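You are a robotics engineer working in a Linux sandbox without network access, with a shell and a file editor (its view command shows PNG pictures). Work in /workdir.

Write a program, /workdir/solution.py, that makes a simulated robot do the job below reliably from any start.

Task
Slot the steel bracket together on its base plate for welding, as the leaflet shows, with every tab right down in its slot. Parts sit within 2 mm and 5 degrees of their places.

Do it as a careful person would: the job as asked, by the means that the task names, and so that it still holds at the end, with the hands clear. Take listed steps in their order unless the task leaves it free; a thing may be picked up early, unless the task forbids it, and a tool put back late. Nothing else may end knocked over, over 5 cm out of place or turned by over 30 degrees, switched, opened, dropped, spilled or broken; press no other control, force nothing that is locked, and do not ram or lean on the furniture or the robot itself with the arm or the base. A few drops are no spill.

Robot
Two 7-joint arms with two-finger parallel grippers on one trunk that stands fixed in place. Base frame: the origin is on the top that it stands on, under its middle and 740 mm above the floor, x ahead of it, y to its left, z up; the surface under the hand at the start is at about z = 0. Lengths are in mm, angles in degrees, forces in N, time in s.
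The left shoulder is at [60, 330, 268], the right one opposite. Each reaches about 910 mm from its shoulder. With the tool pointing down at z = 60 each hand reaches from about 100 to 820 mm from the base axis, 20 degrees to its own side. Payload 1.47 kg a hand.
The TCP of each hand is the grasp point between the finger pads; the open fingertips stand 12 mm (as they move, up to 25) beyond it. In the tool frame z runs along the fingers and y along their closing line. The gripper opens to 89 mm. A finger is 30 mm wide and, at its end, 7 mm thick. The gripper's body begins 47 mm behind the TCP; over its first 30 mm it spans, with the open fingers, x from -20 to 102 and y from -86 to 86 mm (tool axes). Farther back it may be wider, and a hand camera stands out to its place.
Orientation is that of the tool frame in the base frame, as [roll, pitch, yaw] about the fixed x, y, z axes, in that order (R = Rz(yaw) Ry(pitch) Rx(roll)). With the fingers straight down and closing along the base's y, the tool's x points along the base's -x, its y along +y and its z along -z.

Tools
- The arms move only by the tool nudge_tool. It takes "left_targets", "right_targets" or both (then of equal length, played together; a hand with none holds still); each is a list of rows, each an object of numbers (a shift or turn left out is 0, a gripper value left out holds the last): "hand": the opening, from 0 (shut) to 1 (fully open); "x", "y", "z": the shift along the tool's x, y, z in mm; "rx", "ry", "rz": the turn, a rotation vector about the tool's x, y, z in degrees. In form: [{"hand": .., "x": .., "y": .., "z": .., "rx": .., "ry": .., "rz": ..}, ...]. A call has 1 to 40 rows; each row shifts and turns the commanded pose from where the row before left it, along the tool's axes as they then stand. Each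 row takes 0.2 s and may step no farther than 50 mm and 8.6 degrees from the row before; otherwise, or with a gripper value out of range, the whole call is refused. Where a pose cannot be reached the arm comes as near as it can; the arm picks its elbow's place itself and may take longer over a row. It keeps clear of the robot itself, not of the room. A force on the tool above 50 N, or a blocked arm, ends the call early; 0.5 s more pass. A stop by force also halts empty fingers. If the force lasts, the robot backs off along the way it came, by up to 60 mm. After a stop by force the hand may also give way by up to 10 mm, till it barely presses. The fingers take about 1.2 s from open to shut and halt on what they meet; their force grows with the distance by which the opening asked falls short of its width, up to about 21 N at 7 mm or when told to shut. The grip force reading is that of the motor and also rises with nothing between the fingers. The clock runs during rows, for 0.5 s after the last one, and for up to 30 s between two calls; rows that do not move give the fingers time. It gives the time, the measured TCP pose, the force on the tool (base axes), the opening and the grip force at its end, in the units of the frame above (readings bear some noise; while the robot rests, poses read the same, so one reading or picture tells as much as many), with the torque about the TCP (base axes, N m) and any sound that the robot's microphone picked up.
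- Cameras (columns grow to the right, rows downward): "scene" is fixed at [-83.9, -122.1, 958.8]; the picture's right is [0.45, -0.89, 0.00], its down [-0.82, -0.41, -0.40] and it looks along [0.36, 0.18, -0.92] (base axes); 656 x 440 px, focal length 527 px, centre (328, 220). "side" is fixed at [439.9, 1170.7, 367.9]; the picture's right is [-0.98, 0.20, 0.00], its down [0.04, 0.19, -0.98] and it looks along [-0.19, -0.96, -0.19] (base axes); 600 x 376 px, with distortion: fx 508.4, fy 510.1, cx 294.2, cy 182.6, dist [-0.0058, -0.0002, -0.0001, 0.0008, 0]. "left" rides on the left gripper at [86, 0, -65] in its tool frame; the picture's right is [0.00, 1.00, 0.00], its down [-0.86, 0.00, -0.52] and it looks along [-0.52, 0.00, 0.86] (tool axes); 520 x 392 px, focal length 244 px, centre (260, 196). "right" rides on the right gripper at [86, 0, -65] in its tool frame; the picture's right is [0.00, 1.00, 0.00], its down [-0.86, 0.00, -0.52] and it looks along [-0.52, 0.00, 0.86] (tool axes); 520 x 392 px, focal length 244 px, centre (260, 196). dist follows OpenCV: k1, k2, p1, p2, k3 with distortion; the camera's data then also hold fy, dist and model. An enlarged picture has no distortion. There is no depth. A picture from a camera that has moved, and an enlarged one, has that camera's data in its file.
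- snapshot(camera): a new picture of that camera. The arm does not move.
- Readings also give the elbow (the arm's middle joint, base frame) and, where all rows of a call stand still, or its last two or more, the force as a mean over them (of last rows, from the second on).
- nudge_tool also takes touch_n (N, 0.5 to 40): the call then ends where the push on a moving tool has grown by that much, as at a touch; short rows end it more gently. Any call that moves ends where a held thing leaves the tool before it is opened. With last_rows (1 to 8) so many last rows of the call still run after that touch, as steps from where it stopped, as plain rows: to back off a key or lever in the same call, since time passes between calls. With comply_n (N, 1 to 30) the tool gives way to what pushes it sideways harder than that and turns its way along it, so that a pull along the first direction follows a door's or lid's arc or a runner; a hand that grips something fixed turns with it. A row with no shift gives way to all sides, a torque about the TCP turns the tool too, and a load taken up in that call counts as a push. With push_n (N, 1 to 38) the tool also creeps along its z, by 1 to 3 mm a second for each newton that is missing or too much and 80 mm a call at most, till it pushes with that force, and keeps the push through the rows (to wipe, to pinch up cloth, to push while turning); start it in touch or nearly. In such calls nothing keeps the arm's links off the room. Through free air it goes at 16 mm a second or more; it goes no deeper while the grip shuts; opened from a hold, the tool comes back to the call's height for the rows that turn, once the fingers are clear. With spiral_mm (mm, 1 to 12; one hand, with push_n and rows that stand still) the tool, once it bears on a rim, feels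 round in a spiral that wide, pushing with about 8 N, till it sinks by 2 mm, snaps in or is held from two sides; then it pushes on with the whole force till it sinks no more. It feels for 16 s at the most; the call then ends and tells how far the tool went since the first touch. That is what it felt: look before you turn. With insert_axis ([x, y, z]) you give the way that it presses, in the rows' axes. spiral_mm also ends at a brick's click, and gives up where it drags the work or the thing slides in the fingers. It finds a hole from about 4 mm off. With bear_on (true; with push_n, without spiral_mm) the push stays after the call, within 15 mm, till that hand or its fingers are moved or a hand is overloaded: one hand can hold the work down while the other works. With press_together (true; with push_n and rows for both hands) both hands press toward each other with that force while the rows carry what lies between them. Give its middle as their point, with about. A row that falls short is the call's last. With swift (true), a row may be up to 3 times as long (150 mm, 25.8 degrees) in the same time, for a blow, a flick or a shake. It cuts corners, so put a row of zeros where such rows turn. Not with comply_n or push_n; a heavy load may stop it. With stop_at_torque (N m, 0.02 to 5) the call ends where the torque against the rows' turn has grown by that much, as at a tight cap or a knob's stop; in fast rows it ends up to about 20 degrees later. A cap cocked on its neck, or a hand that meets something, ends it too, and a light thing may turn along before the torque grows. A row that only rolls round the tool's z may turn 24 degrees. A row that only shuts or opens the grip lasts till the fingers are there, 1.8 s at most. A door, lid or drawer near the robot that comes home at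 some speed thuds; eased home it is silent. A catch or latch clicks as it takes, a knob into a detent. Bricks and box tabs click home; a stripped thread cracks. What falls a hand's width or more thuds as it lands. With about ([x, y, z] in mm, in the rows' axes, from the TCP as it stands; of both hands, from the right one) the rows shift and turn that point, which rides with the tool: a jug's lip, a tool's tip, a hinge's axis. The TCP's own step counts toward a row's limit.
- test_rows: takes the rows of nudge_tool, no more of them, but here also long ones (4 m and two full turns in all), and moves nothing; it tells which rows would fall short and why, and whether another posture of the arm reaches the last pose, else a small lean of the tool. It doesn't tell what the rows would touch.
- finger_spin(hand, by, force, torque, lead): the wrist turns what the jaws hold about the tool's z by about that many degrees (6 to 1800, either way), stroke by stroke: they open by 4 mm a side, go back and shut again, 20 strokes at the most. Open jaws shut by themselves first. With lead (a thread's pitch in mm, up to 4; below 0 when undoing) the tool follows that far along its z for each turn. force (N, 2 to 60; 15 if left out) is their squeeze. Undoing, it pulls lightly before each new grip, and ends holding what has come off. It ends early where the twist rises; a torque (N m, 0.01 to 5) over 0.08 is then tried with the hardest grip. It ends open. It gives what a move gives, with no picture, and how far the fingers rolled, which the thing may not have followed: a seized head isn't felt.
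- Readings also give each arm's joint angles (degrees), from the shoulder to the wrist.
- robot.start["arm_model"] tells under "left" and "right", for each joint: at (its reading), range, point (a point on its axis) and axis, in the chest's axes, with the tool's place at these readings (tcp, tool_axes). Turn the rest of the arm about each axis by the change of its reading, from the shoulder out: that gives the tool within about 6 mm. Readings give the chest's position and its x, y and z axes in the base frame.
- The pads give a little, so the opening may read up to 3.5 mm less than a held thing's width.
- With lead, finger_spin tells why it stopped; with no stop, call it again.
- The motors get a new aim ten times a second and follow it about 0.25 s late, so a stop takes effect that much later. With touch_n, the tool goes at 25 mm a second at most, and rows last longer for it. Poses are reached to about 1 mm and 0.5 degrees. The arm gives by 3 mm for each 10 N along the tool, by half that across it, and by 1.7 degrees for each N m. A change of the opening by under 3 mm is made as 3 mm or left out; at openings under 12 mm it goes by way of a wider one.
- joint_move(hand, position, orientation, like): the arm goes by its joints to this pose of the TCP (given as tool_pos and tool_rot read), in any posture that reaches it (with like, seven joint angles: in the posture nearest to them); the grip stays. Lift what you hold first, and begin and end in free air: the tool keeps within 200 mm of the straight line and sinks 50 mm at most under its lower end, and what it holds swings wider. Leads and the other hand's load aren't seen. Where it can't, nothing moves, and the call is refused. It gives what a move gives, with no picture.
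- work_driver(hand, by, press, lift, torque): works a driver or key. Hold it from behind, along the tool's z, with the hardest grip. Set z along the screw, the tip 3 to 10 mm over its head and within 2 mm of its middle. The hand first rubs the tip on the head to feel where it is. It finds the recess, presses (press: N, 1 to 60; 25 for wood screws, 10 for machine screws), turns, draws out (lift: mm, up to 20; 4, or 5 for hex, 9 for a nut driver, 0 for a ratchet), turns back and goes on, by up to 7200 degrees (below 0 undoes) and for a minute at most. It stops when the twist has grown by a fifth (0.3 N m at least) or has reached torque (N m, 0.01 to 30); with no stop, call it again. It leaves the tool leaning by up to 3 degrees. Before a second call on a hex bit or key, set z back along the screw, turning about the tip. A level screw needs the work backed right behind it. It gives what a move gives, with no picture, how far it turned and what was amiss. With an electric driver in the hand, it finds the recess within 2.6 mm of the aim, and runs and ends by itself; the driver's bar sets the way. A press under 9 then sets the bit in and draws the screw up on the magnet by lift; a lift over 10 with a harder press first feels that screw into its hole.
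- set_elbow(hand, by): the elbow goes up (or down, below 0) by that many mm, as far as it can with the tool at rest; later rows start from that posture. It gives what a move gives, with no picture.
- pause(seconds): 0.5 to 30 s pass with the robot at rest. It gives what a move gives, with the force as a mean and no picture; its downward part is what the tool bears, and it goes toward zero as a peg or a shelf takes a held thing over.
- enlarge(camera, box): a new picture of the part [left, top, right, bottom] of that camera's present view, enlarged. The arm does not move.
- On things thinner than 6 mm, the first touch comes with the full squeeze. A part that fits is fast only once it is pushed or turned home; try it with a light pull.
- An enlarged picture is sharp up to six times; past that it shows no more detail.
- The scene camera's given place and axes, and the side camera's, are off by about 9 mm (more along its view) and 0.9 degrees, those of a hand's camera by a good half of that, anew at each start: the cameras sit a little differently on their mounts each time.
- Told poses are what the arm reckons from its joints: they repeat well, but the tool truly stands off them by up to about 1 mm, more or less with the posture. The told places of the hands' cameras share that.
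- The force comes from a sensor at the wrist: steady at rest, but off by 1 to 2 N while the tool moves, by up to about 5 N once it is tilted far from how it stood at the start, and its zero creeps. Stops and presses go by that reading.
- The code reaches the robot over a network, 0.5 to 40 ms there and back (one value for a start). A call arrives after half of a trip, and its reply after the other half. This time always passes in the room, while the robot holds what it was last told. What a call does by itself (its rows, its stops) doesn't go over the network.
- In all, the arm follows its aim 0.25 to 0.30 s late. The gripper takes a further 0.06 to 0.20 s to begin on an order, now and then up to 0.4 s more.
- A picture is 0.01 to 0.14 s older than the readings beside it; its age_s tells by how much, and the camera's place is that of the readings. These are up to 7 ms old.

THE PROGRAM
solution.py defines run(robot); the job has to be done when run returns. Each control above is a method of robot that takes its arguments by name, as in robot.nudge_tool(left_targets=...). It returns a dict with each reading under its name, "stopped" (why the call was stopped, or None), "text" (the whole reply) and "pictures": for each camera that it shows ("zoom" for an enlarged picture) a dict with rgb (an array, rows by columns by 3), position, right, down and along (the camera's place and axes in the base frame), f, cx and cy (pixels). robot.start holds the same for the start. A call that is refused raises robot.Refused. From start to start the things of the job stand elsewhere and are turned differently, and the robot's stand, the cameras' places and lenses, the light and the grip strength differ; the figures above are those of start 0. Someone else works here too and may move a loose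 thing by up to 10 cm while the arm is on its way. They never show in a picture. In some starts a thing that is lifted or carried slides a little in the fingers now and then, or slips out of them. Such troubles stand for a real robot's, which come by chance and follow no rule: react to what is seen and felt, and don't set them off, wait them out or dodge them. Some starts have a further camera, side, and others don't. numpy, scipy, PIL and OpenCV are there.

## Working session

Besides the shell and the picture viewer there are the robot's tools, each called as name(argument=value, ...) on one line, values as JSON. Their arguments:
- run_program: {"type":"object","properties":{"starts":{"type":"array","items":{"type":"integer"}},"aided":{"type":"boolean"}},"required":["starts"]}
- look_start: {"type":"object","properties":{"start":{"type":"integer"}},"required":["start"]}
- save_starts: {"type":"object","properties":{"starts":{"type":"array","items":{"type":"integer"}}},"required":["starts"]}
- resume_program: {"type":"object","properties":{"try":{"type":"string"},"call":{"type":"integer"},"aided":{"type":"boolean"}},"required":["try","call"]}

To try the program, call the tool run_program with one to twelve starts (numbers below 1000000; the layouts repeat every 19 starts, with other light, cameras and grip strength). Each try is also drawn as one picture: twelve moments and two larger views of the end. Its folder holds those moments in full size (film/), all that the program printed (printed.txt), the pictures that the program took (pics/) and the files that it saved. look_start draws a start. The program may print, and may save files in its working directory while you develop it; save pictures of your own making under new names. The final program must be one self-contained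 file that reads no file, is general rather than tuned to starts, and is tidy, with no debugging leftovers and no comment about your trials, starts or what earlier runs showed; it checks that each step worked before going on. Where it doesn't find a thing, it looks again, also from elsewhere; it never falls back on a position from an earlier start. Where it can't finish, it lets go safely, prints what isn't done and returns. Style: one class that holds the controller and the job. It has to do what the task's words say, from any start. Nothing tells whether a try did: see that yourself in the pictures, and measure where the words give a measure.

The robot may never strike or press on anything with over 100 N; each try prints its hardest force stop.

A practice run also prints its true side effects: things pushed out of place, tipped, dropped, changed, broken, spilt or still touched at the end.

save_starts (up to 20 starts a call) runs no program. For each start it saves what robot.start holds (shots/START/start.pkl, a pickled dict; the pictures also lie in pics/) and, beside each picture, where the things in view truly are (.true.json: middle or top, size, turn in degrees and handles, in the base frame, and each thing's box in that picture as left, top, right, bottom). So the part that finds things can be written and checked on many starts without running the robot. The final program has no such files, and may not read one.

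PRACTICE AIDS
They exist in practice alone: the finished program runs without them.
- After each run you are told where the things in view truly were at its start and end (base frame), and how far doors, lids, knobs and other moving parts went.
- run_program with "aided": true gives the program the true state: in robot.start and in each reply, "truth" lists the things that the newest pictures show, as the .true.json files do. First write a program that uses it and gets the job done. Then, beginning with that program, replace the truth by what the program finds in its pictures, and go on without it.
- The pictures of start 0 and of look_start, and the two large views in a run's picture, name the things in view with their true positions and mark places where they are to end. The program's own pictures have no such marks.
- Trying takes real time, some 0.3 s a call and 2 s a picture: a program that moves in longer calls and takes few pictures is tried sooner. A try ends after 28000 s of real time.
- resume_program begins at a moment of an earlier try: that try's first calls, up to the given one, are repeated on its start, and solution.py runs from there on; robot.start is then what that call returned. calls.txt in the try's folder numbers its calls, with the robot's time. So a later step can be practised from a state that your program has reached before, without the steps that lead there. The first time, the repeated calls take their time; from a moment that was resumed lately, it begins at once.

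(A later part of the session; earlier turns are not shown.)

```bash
        return self.work() + self.fixtures + [(item.part, item.T) for item in self.loose if item.score > 0.5]

    def fit_base(self, view, guess, slack, reach, others=()):
        """How well the picture bears out the base plate near the guess, and its pose there."""
        def around(T):
            return [*others, *((part, T @ seat) for part, seat in self.fitted)]

        if self.base is not None and abs(wrap(yaw_of(guess) - yaw_of(self.base))) > 90:
            guess = guess @ posed(yaw=180)
        T = fit([view], BASE, guess, slack, reach, around(guess), BASE.cover)
        return support([view], BASE, T, around(T), BASE.cover), T

    def search_base(self, view):
        found = [self.fit_base(view, T, (4, 4, 4, 1, 1, 2), 4)
                 for T in candidates([view], BASE, BASE.rest, BENCH, 3, cell=1.5)]
        score, T = max(found, key=first_of, default=(0, None))
        self.log("search_base", view.n, score, T)  #DBG
        return T if score > 0.45 else None

    def find_base(self, hand):
        """Looks over the bench till the base plate shows."""
        last = [] if self.base is None else [self.base[:2, 3]]
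        for x, y in (*last, (280, 40), (280, 140), (280, -100), (200, 40), (350, 40), (280, 240), (280, -220)):
            self.go(hand, looking_at((x, y, 10), 330))
            T = self.search_base(self.look(hand))
            if T is not None:
                self.base = levelled(T, BASE.rest)
                return
        raise RuntimeError("the base plate is not to be seen")

    def calibrate(self, hand):
        """Finds how the camera sits on the hand from several views of the base plate."""
        def unpack(v):
            return MOUNT @ twist(v[:6]), posed((*v[6:8], BASE.rest), yaw=v[8])

        def misses(v):
            mount, base = unpack(v)
            errors = [untwist(inv(base) @ tool @ mount @ seen) / np.repeat([0.5, 0.15], 3) for tool, seen in sights]
            return np.concatenate([*errors, v[:6] / np.repeat([6, 0.7], 3)])

        for _ in range(4):
            sights = []
            for turn, lean in ((0, 6), (55, 28), (110, 6)):
                self.go(hand, looking_at(self.base[:3, 3], 235, 180 + hand.side * turn, lean))
                view = self.look_closely(hand, self.base[:3, 3], 120)
                T = self.search_base(view)
                if T is not None:
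                    T = self.fit_base(view, T, (5, 5, 5, 2, 2, 2), 1.5)[1]
                    sights.append((hand.tool, inv(view.camera) @ T))
            if len(sights) == 3:
                result = least_squares(misses, [0] * 6 + [*self.base[:2, 3], yaw_of(self.base)])
                self.log("calibrate", hand.name, result.x, "res", np.abs(result.fun).max())  #DBG
                if np.abs(result.fun).max() < 4:
                    hand.mount, self.base = unpack(result.x)
                    return
            self.find_base(hand)
        raise RuntimeError(f"the {hand.name} camera could not be calibrated")

    def spot(self, thing, tries):
        """Where the survey seems to show such things at rest, each with its score, the likeliest first."""
        views, known, found = self.survey_views, self.things(), []
        for T in candidates(views, thing, thing.rest, BENCH, tries):
            T = levelled(fit(views, thing, T, (3, 3, 0.7, 0.5, 0.3, 3), 2.5, known, thing.cover), thing.rest)
            if not overlaps(thing, T, known):
                found.append((support(views, thing, T, known, thing.cover, least=0.3), T))
        self.log("spot", thing.name, *[f"{s:.2f}({self.true(thing, T)[0]})" for s, T in found])  #DBG
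        return sorted(found, key=first_of, reverse=True)

    def survey(self):
        """Takes fresh pictures of the bench, each time from other places, and notes what stands on it."""
        x, y = ((270, 0), (200, -40), (330, 40))[next(self.rounds) % 3]
        self.survey_views, self.loose = [], []
        for hand in sorted(self.hands, key=lambda hand: hand.parked):
            for out in (120, 280):
                self.go(hand, looking_at((x, hand.side * (out + y), 0), 330))
                self.survey_views.append(self.look(hand))
        score, T = max((self.fit_base(view, self.base, (3, 3, 1, 0.2, 0.2, 1.5), 3.5) for view in self.survey_views),
                       key=first_of)
        if score < 0.45 or apart(T, self.base) > 3:
            self.find_base(hand)
        for fixture in FIXTURES:
            if all(fixture is not known for known, _ in self.fixtures):
                self.fixtures += [(fixture, T) for score, T in self.spot(fixture, 3)[:1] if score > 0.45]
        for part in PARTS:
            wanted = len(self.free_seats(part))
            for score, T in self.spot(part, 6)[:wanted + 1] if wanted else ():
                if score > 0.3 and not overlaps(part, T, self.things()):
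                    self.loose.append(SimpleNamespace(part=part, T=T, score=score, views=[]))
        self.heights = strange_heights(self.survey_views, self.things(), MAPPED, MAP_CELL)

    def confirm(self, hand, item):
        """Corrects the pose of a loose part by a close look from where the hand is; tells whether it is there."""
        part = item.part
        view = self.look_closely(hand, apply(item.T, part.middle), part.radius + 6)
        if item.views:
            T = fit([*item.views, view], part, item.T, (3, 3, 3, 3, 3, 3), 2.5, self.things())
            T = fit([view], part, T, (1, 1, 1, 0.3, 0.3, 0.3), 2, self.things())
            score = support([view], part, T, self.things())
        else:
            T = fit([view], part, item.T, (3, 3, 0.3, 0.4, 0.2, 2), 3, above=part.cover)
            score, T = support([view], part, T, above=part.cover), levelled(T, part.rest)
        self.log("confirm", view.n, part.name, score, T, self.true(part, T))  #DBG
        self.show(view, [(part, T, self.things())])  #DBG
        if score > (0.4 if item.views else 0.55):
            item.T = T
            return True
        return False

    def find(self, part):
        """A part of this kind that is where such parts are kept, or None."""
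        for item in [item for item in self.loose if item.part is part]:
            self.loose = [other for other in self.loose if other is not item]
            hand, (x, y) = self.nearer(item.T[:2, 3]), item.T[:2, 3]
            self.go(hand, looking_at((np.clip(x, 210, 350), np.clip(y, -280, 280) * 0.85, 0), 300))
            if self.confirm(hand, item):
                self.homes[part.name] = item.T
                return item
        return None

    def search(self, part, site):
        """A part of this kind that has fallen round the site, however it lies or leans, or None."""
        site = np.array([*site[:2], 15])
        hand, views, shift = self.nearer(site), [], 20 * (next(self.rounds) % 3)
        for turn, lean in ((-40, 28), (110, 28), (35, 10), (200, 25), (290, 28)):
            self.go(hand, looking_at(site, 280, 180 + hand.side * (turn + shift * (turn < 200)), lean))
            views.append(self.look_closely(hand, site, 135))
            if len(views) in (3, 5):
                known = self.things()
                poses = [fit(views, part, T, (4, 4, 4, 6, 6, 6), 3, known) for T in strewn(views, part, known, site)]
                score, T = max(((support(views, part, T, known, least=0.5), T) for T in poses
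                                if not overlaps(part, T, known)), key=first_of, default=(0, None))
                self.log("search", views[0].n, len(views), part.name, score, T, site, T is not None and self.true(part, T))  #DBG
                for view in views if T is not None else (): self.show(view, [(part, T, known)])  #DBG
                if score > 0.5:
                    if part is TOP and T[2, 2] < 0:
                        T = T @ posed(2 * part.middle, roll=180)
                    return SimpleNamespace(part=part, T=T, score=score, views=views)
        return None

    def locate(self, part, site):
        """The next part of this kind: the one last seen at the site if there is one, or else one from its rack."""
        item = self.find(part) if site is None else self.search(part, site)
        for _ in range(2):
            if item is None:
                self.survey()
                item = self.find(part)
        if item is None:
            blobs = cv2.connectedComponentsWithStats(np.uint8(self.heights > 0))
            sites = [MAPPED[::2] + centre * MAP_CELL for stats, centre in zip(*blobs[2:]) if stats[4] * MAP_CELL ** 2 < 9000]
            sites = [site for site in sites if BENCH[0] < site[0] < BENCH[1] and BENCH[2] < site[1] < BENCH[3]]
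            sites += [T[:2, 3] for _, T in [self.work()[0], *self.fixtures]]
            item = next(filter(None, (self.search(part, site) for site in sites)), None)
        if item is None:
            raise RuntimeError(f"no {part.name} is to be seen")
        return item

    # ------------------------------------------------------------ picking up

    def awkwardness(self, hand, tool):
        """How badly a tool pose suits the arm and the room round the work."""
        camera_x = apply(tool, (100, 0, 0))[0]
        return (abs(self.heading(hand, tool) - 180 - hand.side * 30) / 90
                + max(130 - camera_x, camera_x - 420, 0) / 30)

    def risk(self, tool, width, opening, things):
        """How near a hand that comes in this wide open and shuts on that width gets to anything else."""
        points = np.r_[swept(tool, opening, WAY_IN), swept(tool, width, (2,))]
        gap = min(points[:, 2].min(), gap_to_things(things, points[points[:, 2] < 110]))
        cells = np.clip((points[:, 1::-1] - MAPPED[2::-2]) // MAP_CELL, 0, np.array(self.heights.shape) - 1)
        into = np.max(self.heights[tuple(cells.astype(int).T)] - points[:, 2])
        return np.inf if gap < 1.3 else max(4 - gap, 0) / 2 + np.clip(into / 10, 0, 4)

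    def ways_to_take(self, item):
        """The best ways to take hold of a loose part, each with its hand, grip, opening and the part's turn."""
        part, things, options, ways = item.part, self.things(), [], []
        for grip, turn in product(grips_of(part.name), turns_of(part)):
            tool = item.T @ turn @ grip.tool
            if lean_of(tool) < 62 and apply(tool, (0, 0, tip_length(grip.width)))[2] > -0.7:
                balked = sum(np.abs(untwist(inv(tried) @ tool)).max() < 12 for tried in self.balked)
                cost = grip.cost + (lean_of(tool) / 25) ** 2 + 3 * (not grip.fits) + 3 * balked
                options += [(cost + self.awkwardness(hand, tool) + max(-hand.side * tool[1, 3], 0) / 40, hand, grip, turn)
                            for hand in self.hands if hand.side * tool[1, 3] > -150]
        for cost, hand, grip, turn in sorted(options, key=first_of)[:3000]:
            if len(ways) >= 8 and cost > ways[7][0]:
                break
            extra, opening = min((self.risk(item.T @ turn @ grip.tool, grip.width, grip.width + room, things) + dear,
                                  grip.width + room) for room, dear in ((12 + 6 * (grip.width < 10), 0), (7, 1)))
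            if extra < np.inf and (grip.fits or any(takeovers(part, grip.tool, grip.width))):
                ways = sorted([*ways, (cost + extra, hand, grip, opening, turn)], key=first_of)
        self.log("   ways", len(options), [(round(w[0], 1), w[1].name[0], w[2].width, w[3]) for w in ways[:8]])  #DBG
        return [way[1:] for way in ways]

    def approach(self, tool):
        """The poses that lead along the fingers from the height of travel down to a grip."""
        near = backed(tool, 30)
        hover = backed(near, np.clip((TRAVEL + 20 - near[2, 3]) / -tool[2, 2], 15, 80))
        return hover, near, tool

    def grasp(self, hand, part, T, grip):
        """Shuts the fingers on the part at T; tells whether they hold it."""
        self.set_opening(hand, 0)
        if abs(hand.opening - grip.width + 0.5) > 3:
            return False
        x, _, z, _, pitch, _ = untwist(inv(hand.tool) @ T @ grip.tool)
        hold = twist([x, 0, z, 0, pitch, 0]) @ inv(grip.tool)
        hand.load = SimpleNamespace(part=part, hold=hold, width=grip.width, fits=grip.fits, source=T, clearness=None)
        hand.load.grasp = hold  #DBG
        return True

    def pick(self, item):
        """Lifts a loose part; gives the hand that holds it, or None."""
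        for hand, grip, opening, turn in self.ways_to_take(item):
            self.park(self.other(hand))
            hover, *onward = self.approach(item.T @ turn @ grip.tool)
            way = self.plan(hand, hover, onward)
            if way is not None:
                break
        else:
            return None
        self.log("grip", hand.name, item.T @ turn @ grip.tool, "tips", apply(turn @ grip.tool, (0, 0, tip_length(grip.width))), grip.width, opening, grip.fits)  #DBG
        self.move(hand, *way)
        self.set_opening(hand, opening)
        if not self.confirm(hand, item):
            return None
        hover, near, at = self.approach(item.T @ turn @ grip.tool)
        self.balked.append(at)
        self.move(hand, hover)
        if not self.move(hand, near, at, step=5, touch_n=6):
            self.confirm(hand, item)
            if self.grasp(hand, item.part, item.T @ turn, grip):
                self.balked = []
                lowest = apply(item.T, item.part.points)[:, 2].min()
                self.move(hand, raised(hand.tool, max(TRAVEL - 8 - lowest, 25)), step=8)
                return hand
            self.set_opening(hand, opening)
        self.move(hand, backed(hand.tool, 15), hover, step=8)
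        return None

    def let_go(self, hand):
        width, hand.load = hand.load.width, None
        self.set_opening(hand, width + 10)
        clear = backed(hand.tool, 35)
        self.move(hand, clear, raised(clear, max(TRAVEL + 45 - clear[2, 3], 0)), step=10, touch_n=6)

    def put_back(self, hand):
        """Sets the held part down where it came from."""
        self.park(self.other(hand))
        source = hand.load.source
        there = source @ inv(hand.load.hold)
        lifted = raised(hand.tool, max(TRAVEL - (hand.tool @ hand.load.hold)[2, 3], 0))
        self.move(hand, lifted, step=5, touch_n=15)
        self.move(hand, *self.routes(hand, raised(there, 80), lifted[2, 3])[0])
        self.move(hand, raised(there, 20), step=5, touch_n=5)
        self.ease_down(hand, source, 0, 3)
        self.let_go(hand)

    # ------------------------------------------------------------ passing a part from hand to hand

    def meetings(self, giver, taking):
        """Poses of the held part at which the other hand can come to it with this tool pose, the easiest first."""
        part, giving = giver.load.part, inv(giver.load.hold)
        across = giving[:3, 2] - taking[:3, 2]
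        down = giving[:3, 2] + taking[:3, 2] - 0.05 * giving[:3, 0]
        turn = Rotation.align_vectors([(0, -giver.side, 0), (0, 0, -1)], [across, down], [100, 1])[0].as_matrix()
        options = []
        for x, y, roll, pitch, yaw in product((240, 300), (0,), (0, -15, 15), (0, -25, 25), (0, -25, 25)):
            held = posed((x, y, 180), roll, pitch, yaw) @ pose(turn=turn) @ pose(-part.middle)
            tools = (giver, held @ giving), (self.other(giver), held @ taking)
            cost = sum(self.awkwardness(hand, tool) / 3 + (lean_of(tool) / 45) ** 2 for hand, tool in tools)
            options.append((cost + abs(yaw) / 100, held))
        return [held for _, held in sorted(options, key=first_of)]

    def hand_over(self, giver):
        """Passes the held part to the other hand, in a grip that it can be fitted with; tells whether that worked."""
        load, taker = giver.load, self.other(giver)
        part = load.part
        self.park(taker)
        for turn, grip in islice(takeovers(part, inv(load.hold), load.width), 2):
            for held in self.meetings(giver, turn @ grip.tool)[:12]:
                at = held @ turn @ grip.tool
                way = self.plan(giver, held @ inv(load.hold), height=190)
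                if way is None or self.plan(taker, backed(at, 130), [backed(at, 60)], 0) is None:
                    continue
                self.move(giver, *way)
                way = self.plan(taker, backed(at, 130), [at], 0)
                if way is not None:
                    self.log("meet", held, "giver", giver.tool, "taker", at, "tips", apply(turn @ grip.tool, (0, 0, tip_length(grip.width))))  #DBG
                    self.move(taker, *way, backed(at, 60))
                    return self.take_over(taker, turn, grip)
        return False

    def take_over(self, taker, turn, grip):
        giver = self.other(taker)
        part, opening = giver.load.part, grip.width + 12
        self.set_opening(taker, opening)
        T = giver.tool @ giver.load.hold
        views = [self.look_closely(hand, apply(T, part.middle), part.radius + 12) for hand in (taker, giver)]
        score, T = self.fit_held(giver, views, ())
        T = fit(views[:1], part, T, (1, 1, 1, 0.3, 0.3, 0.3), 2)
        self.log("take_over", views[0].n, part.name, score, untwist(inv(giver.load.grasp) @ giver.load.hold), self.true(part, T))  #DBG
        for view in views: self.show(view, [(part, T)])  #DBG
        at = T @ turn @ grip.tool
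        if score > 0.3:
            self.move(taker, backed(at, 45))
            if not self.move(taker, at, step=4, touch_n=4) and self.grasp(taker, part, T @ turn, grip):
                taker.load.source = self.homes.get(part.name, giver.load.source)
                width, giver.load = giver.load.width, None
                self.set_opening(giver, width + 10)
                self.move(giver, backed(giver.tool, 70), step=8)
                self.park(giver)
                return True
            self.set_opening(taker, opening)
        self.move(taker, backed(taker.tool, 70), step=8)
        return False

    # ------------------------------------------------------------ fitting

    def watch(self, hand, place, best):
        """Sets the hand aside where its camera sees the place, if it can along the best direction."""
        def cost(tool):
            return (3 * (1 - abs(tool[:3, 0] @ best)) + max(apply(tool, (86, 0, -65))[0] - 400, 0) / 20
                    + max(230 - tool[0, 3], 0) / 60)

        tools = [looking_at((*place[:2], 105), 350, hand.side * bearing, 59) for bearing in range(30, 130, 15)]
        for tool in sorted(tools, key=cost):
            way = self.plan(hand, tool, height=200)
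            if way is not None:
                self.move(hand, *way, spread=True)
                return
        self.log("   no way to watch")  #DBG

    def both_views(self, hand, part, T):
        """Views of a part at T from both hands, placed by the base plate; none if that is not where it was."""
        views = []
        for seer in (hand, self.other(hand)):
            if seer is hand:
                view = self.look(hand, BETWEEN_FINGERS)
            elif not seer.parked:
                view = self.look_closely(seer, (T[:3, 3] + self.base[:3, 3]) / 2 + (0, 0, 15), 95)
            else:
                break
            score, base = self.fit_base(view, self.base, (3, 3, 2, 0.2, 0.2, 1.5), 3.5, [(part, T)])
            self.log("   base", view.n, score, base, self.true(BASE, base))  #DBG
            if score < 0.35:
                break
            if seer is hand:
                self.base = base
            view.camera = self.base @ inv(base) @ view.camera
            views.append(view)
        return views

    def fit_held(self, hand, views, others):
        """Finds how the part sits in the fingers, where it may have slid; gives its score and pose."""
        def tried(guess):
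            T = fit(views, load.part, guess, slack, 3, others)
            return support(views, load.part, T, others), T

        load = hand.load
        slack = (3, 1.5, 3, 0.2, 2, 0.2) if load.fits else (3, 3, 3, 2, 2, 2)
        score, held = tried(hand.tool @ load.hold)
        if load.clearness is None or score < 0.85 * load.clearness:
            pads = hand.tool @ pose((0, 0, 12))
            down = pads[:3, :3] @ (pads[2, :3] * (-1, 0, -1))
            slid = [tried(pose(drop * down) @ pads @ posed(pitch=pitch) @ inv(pads) @ hand.tool @ load.hold)
                    for drop in range(0, 21, 4) for pitch in (0, -5, 5, -11, 11)]
            score, held = max([(score * 1.03, held), *slid], key=first_of)
        load.hold, load.clearness = inv(hand.tool) @ held, score
        return score, held

    def sight(self, hand):
        """Measures the base plate and the held part together; tells whether both showed."""
        part = hand.load.part
        views = self.both_views(hand, part, hand.tool @ hand.load.hold)
        if not views:
            return False
        score, held = self.fit_held(hand, views, self.work())
        self.log("sight", views[0].n, part.name, "held", score, untwist(inv(hand.load.grasp) @ hand.load.hold), self.true(part, held), len(views), [round(support([v], part, held, self.work()), 2) for v in views])  #DBG
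        for view in views: self.show(view, [(part, held, self.work()), (BASE, self.base, [(part, held)] + self.work()[1:], BASE.cover)])  #DBG
        return score > 0.3

    def over(self, hand, seat, height):
        """The tool pose that puts the held part this high over its seat."""
        return self.base @ raised(seat, height) @ inv(hand.load.hold)

    def height_over(self, hand, goal):
        return (hand.tool @ hand.load.hold)[2, 3] - goal[2, 3]

    def line_up(self, hand, seat, height):
        for _ in range(4):
            miss = untwist(inv(self.base @ raised(seat, height)) @ hand.tool @ hand.load.hold)
            if np.linalg.norm(miss[:2]) < 0.35 and abs(miss[2]) < 1.2 and np.abs(miss[3:]).max() < 0.3:
                return
            if self.move(hand, self.over(hand, seat, height), step=4, touch_n=5):
                return

    def ease_down(self, hand, goal, height, spiral):
        """Lowers the held part to this height over a pose, feeling for the slots; tells whether it got there."""
        def there():
            self.log("   ease", self.height_over(hand, goal))  #DBG
            return self.height_over(hand, goal) < height + 2

        self.move(hand, raised(hand.tool, height - self.height_over(hand, goal)), step=1.5, touch_n=5)
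        if there():
            return True
        self.press(hand, 7)
        if there():
            return True
        self.press(hand, 10, spiral_mm=spiral)
        return there()

    def carry(self, hand, seat):
        """Brings the held part over a seat; gives the seat as the part is turned for it, or None."""
        height = TRAVEL + inv(hand.load.hold)[2, 3]
        for turned in sorted((seat @ turn for turn in turns_of(hand.load.part)),
                             key=lambda turned: self.awkwardness(hand, self.over(hand, turned, 0))):
            above = self.over(hand, turned, TRAVEL - BASE.rest - seat[2, 3])
            way = self.plan(hand, above, [self.over(hand, turned, 0)], height)
            if way is not None:
                return None if self.move(hand, *way) else turned
        return None

    def place(self, hand, seat):
        """Carries the held part to its seat and sets it in; tells whether it went down."""
        part = hand.load.part
        seat = self.carry(hand, seat)
        if seat is None:
            return False
        self.watch(self.other(hand), hand.tool[:3, 3], hand.tool[:3, 0 if part is BOSS else 1])
        if not self.sight(hand):
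            return False
        for stage, below in zip(part.stages, [*(s + 4 for s in part.stages[1:]), 0]):
            if self.height_over(hand, self.base @ seat) < below + 2:
                continue
            for turn, spiral in ((0, 2), (0.6, 2), (-0.6, 3), (0, 4)):
                self.move(hand, self.over(hand, seat, stage + 4), step=4, touch_n=5)
                if not self.sight(hand):
                    return False
                self.line_up(hand, seat @ posed(yaw=turn), stage + 2.5)
                if self.ease_down(hand, self.base @ seat, below, spiral):
                    break
            else:
                return False
        self.press(hand, 10)
        return True

    def is_seated(self, part, seat, T):
        return bool(np.all(np.less(off_seat(part, self.base @ seat, T), (2, 1.5, 3))))

    def check(self, hand, part, seat):
        """Tells whether both hands' cameras show the part right down in its seat."""
        views = self.both_views(hand, part, self.base @ seat)
        T = fit(views, part, self.base @ seat, (2, 2, 3, 1, 2, 1), 3, self.work(), 1)
        score = support(views, part, T, self.work(), 1)
        self.log("measure", [v.n for v in views], part.name, score, untwist(inv(self.base @ seat) @ T), self.true(part, T))  #DBG
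        for view in views: self.show(view, [(part, T, self.work(), 1), (BASE, self.base, [(part, T)] + self.work()[1:], BASE.cover)])  #DBG
        return score > 0.45 and self.is_seated(part, seat, T)

    def free_seats(self, part):
        return [seat for seat in part.seats if all(seat is not taken for _, taken in self.fitted)]

    def try_fitting(self, item):
        """One go at fitting a loose part; gives the seat that it ended in, or None, and where it is now."""
        part, site = item.part, item.T[:3, 3]
        for seat in self.free_seats(part):
            if self.is_seated(part, seat, item.T):
                return seat, site
        hand = self.pick(item)
        if hand is None:
            return None, site
        if not hand.load.fits and self.hand_over(hand):
            hand = self.other(hand)
        seat = max(self.free_seats(part), key=lambda seat: hand.side * (self.base @ seat)[1, 3])
        if hand.load.fits and self.place(hand, seat):
            self.let_go(hand)
            return seat if self.check(hand, part, seat) else None, (self.base @ seat)[:3, 3]
        site = hand.load.source[:3, 3]
        self.put_back(hand)
        self.find_base(hand)
        return None, site

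    def fit_up(self, part, site=None):
        """Fits one part of this kind, starting afresh from wherever it is after each mishap."""
        for _ in range(8):
            try:
                seat, site = self.try_fitting(self.locate(part, site))
            except InterruptedError as loss:
                seat, site = None, loss.args[0]
            if seat is not None:
                self.fitted.append((part, seat))
                return
        raise RuntimeError(f"the {part.name} could not be fitted")

    def run(self):
        try:
            self.find_base(self.hands[0])
            for hand in self.hands:
                self.calibrate(hand)
            self.survey()
            for part in PARTS:
                for _ in part.seats:
                    self.fit_up(part)
        except RuntimeError as trouble:
            print("Not finished:", trouble)
        for hand in self.hands:
            self.park(hand)


def run(robot):
    BracketFitter(robot).run()
P
python3 - <<'P'
exec(open('dev/ed.py').read())
e=Ed('/workdir/src/a_geometry.py')
e.rep("combinations, islice","combinations, count, islice")
e.rep('''def lean_of(T):''','''def levelled(T, height):
    return posed((*T[:2, 3], height), yaw=yaw_of(T))


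def lean_of(T):''')
e.rep('''# ---------------------------------------------------------------- poses
''','''first_of = itemgetter(0)

# ---------------------------------------------------------------- poses
''')
e.rep("from types import","from operator import itemgetter\nfrom types import")
e.rep('''def hidden_by(''','''def overlaps(part, T, others):
    """Whether the part at T would reach into the bench or any of the others."""
    points = apply(T, part.middle + (part.points - part.middle) * (1 - 3.5 / np.maximum(part.points.max(0) - part.middle, 3.5)))
    return points[:, 2].min() < 0 or any(np.mean(distance_to(*other, points) == 0) > 0.03 for other in others)


def hidden_by(''')
e.save()
e=Ed('/workdir/src/c_vision.py')
e.rep("def strewn(views, part, known, site, spread, count=10):","def strewn(views, part, known, site, spread=110, most=12):")
e.rep("if len(found) < count and","if len(found) < most and")
e.rep("def candidates(views, part, rest, area, count, cell=1.25):","def candidates(views, part, rest, area, most, cell=1.25):")
e.rep("[:count]","[:most]")
e.save()
e=Ed('/workdir/dev/debug.py')
e.rep("hold=getattr(hand, 'hold', None),","hold=hand.load.hold if hand.load else None, fixtures=[([f is g for g in FIXTURES].index(True), T) for f, T in self.fixtures], loose=[(i.part.name, i.T, i.score) for i in self.loose],")
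e.rep("    c = apply(T, (0, 0, _MID[part.name]))\n","    c = apply(T, part.middle)\n")
e.rep("    self.robot.pause(seconds=1.5)\n","")
e.d+='''
_DROP = SimpleNamespace(names=DROPS, done=set(), pending=False, rng=None)
def _sabotage(self, hand, rows, options):
    """Practice only: opens the fingers part way along a lift or carry, to get a fallen part to practise on."""
    D = _DROP
    if D.rng is None: D.rng = np.random.default_rng(int(self.robot.start['pictures']['scene']['rgb'].sum()) + SEED)
    if not hand.load or options or len(rows) < 5 or 'hand' in rows[0]: return rows
    key = len(self.fitted)
    if key not in D.names or key in D.done: return rows
    lift = hand.tool[2, 3] < 100
    if lift and D.rng.random() < 0.65: return rows
    D.done.add(key); D.pending = True
    n = int(D.rng.uniform(0.35 if lift else 0.1, 1) * (len(rows) - 2))
    return rows[:n] + [dict(r, hand=min((hand.load.width + 25) / 88, 1)) for r in rows[n:n + 3]] + [STILL] * 4
def _sabotaged(self, hand):
    if _DROP.pending:
        _DROP.pending = False
        _log(self, 'FORCED', hand.load.part.name, hand.tool)
        self.robot.nudge_tool(**{hand.name + '_targets': [{'hand': 0}]})
        hand.opening = 0
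BracketFitter.sabotage, BracketFitter.sabotaged = _sabotage, _sabotaged
'''
e.save()
e=Ed('/workdir/build.sh')
e.rep("('a_geometry','b_parts','c_vision','d_controller')","('a_geometry','b_parts','b2_hand','c_vision','d_controller')")
e.rep('''python3 - "$1" <<''','''python3 - "$1" "${2:-()}" "${3:-0}" <<''')
e.rep("text+=open('dev/debug.py').read()","text+=open('dev/debug.py').read().replace('DROPS',sys.argv[2]).replace('SEED',sys.argv[3])")
e.save()
e=Ed('/workdir/dev/off.py')
e.rep("'src/b_parts.py',","'src/b_parts.py','src/b2_hand.py',")
e.rep("finger_hulls(s.opening)])","finger_hulls(s.opening,2)]); s.view.clear=s.clear")
e.rep("    return s\n","    if hasattr(s,'fixtures') and s.base is not None: s.things=s.work+[(FIXTURES[k],T) for k,T in s.fixtures]+[(BY[p],T) for p,T,sc in s.loose if sc>0.5]\n    return s\n")
e.save()
P
./build.sh dev "(0,1,3,5,6)" && python3 -m pyflakes solution.py 2>&1 | head
```

```text
1389 lines
python3.13: No module named pyflakes
```

run_program(starts=[0], aided=true)

```text
start 0: the program ran to its end; ended at 883 s after 663 calls; force stops 0; side effects: none; picture: runs/015_start0/film.png
truly, at the start (base frame, mm): slotted base plate middle [199.0, 29.0, 5.0], turned 83.0 degrees; long web middle [260.0, 215.0, 40.0], turned 0.0 degrees; cross rib middle [260.0, 265.0, 44.0], turned 0.0 degrees; end plate middle [260.0, 315.0, 29.0], turned 0.0 degrees; cross rib middle [260.0, -115.0, 44.0], turned 0.0 degrees; end plate middle [260.0, -165.0, 29.0], turned 0.0 degrees; top plate middle [300.0, -247.0, 16.0], turned -6.0 degrees; round boss middle [87.0, -220.0, 15.0], turned 50.0 degrees; leaflet middle [548.0, 167.0, 133.0], turned -88.0 degrees; parts bin middle [600.0, -420.0, 35.0], turned -87.0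 degrees; arc screen middle [780.0, 50.0, 194.0], turned 0.0 degrees
truly, at the end (base frame, mm): slotted base plate middle [199.0, 29.0, 5.0], turned 83.0 degrees; long web middle [199.0, 29.0, 35.0], turned 83.0 degrees; cross rib middle [202.0, 54.0, 39.0], turned -7.0 degrees; end plate middle [190.0, -44.0, 24.0], turned -7.0 degrees; cross rib middle [196.0, 4.0, 39.0], turned -7.0 degrees; end plate middle [208.0, 102.0, 24.0], turned -7.0 degrees; top plate middle [199.0, 29.0, 74.0], turned -97.0 degrees; round boss middle [87.0, -220.0, 15.0], turned 50.0 degrees; parts bin middle [600.0, 520.0, 35.0], turned -93.0 degrees; leaflet middle [548.0, 167.0, 133.0], turned -88.0 degrees
Not finished: the round boss could not be fitted
```

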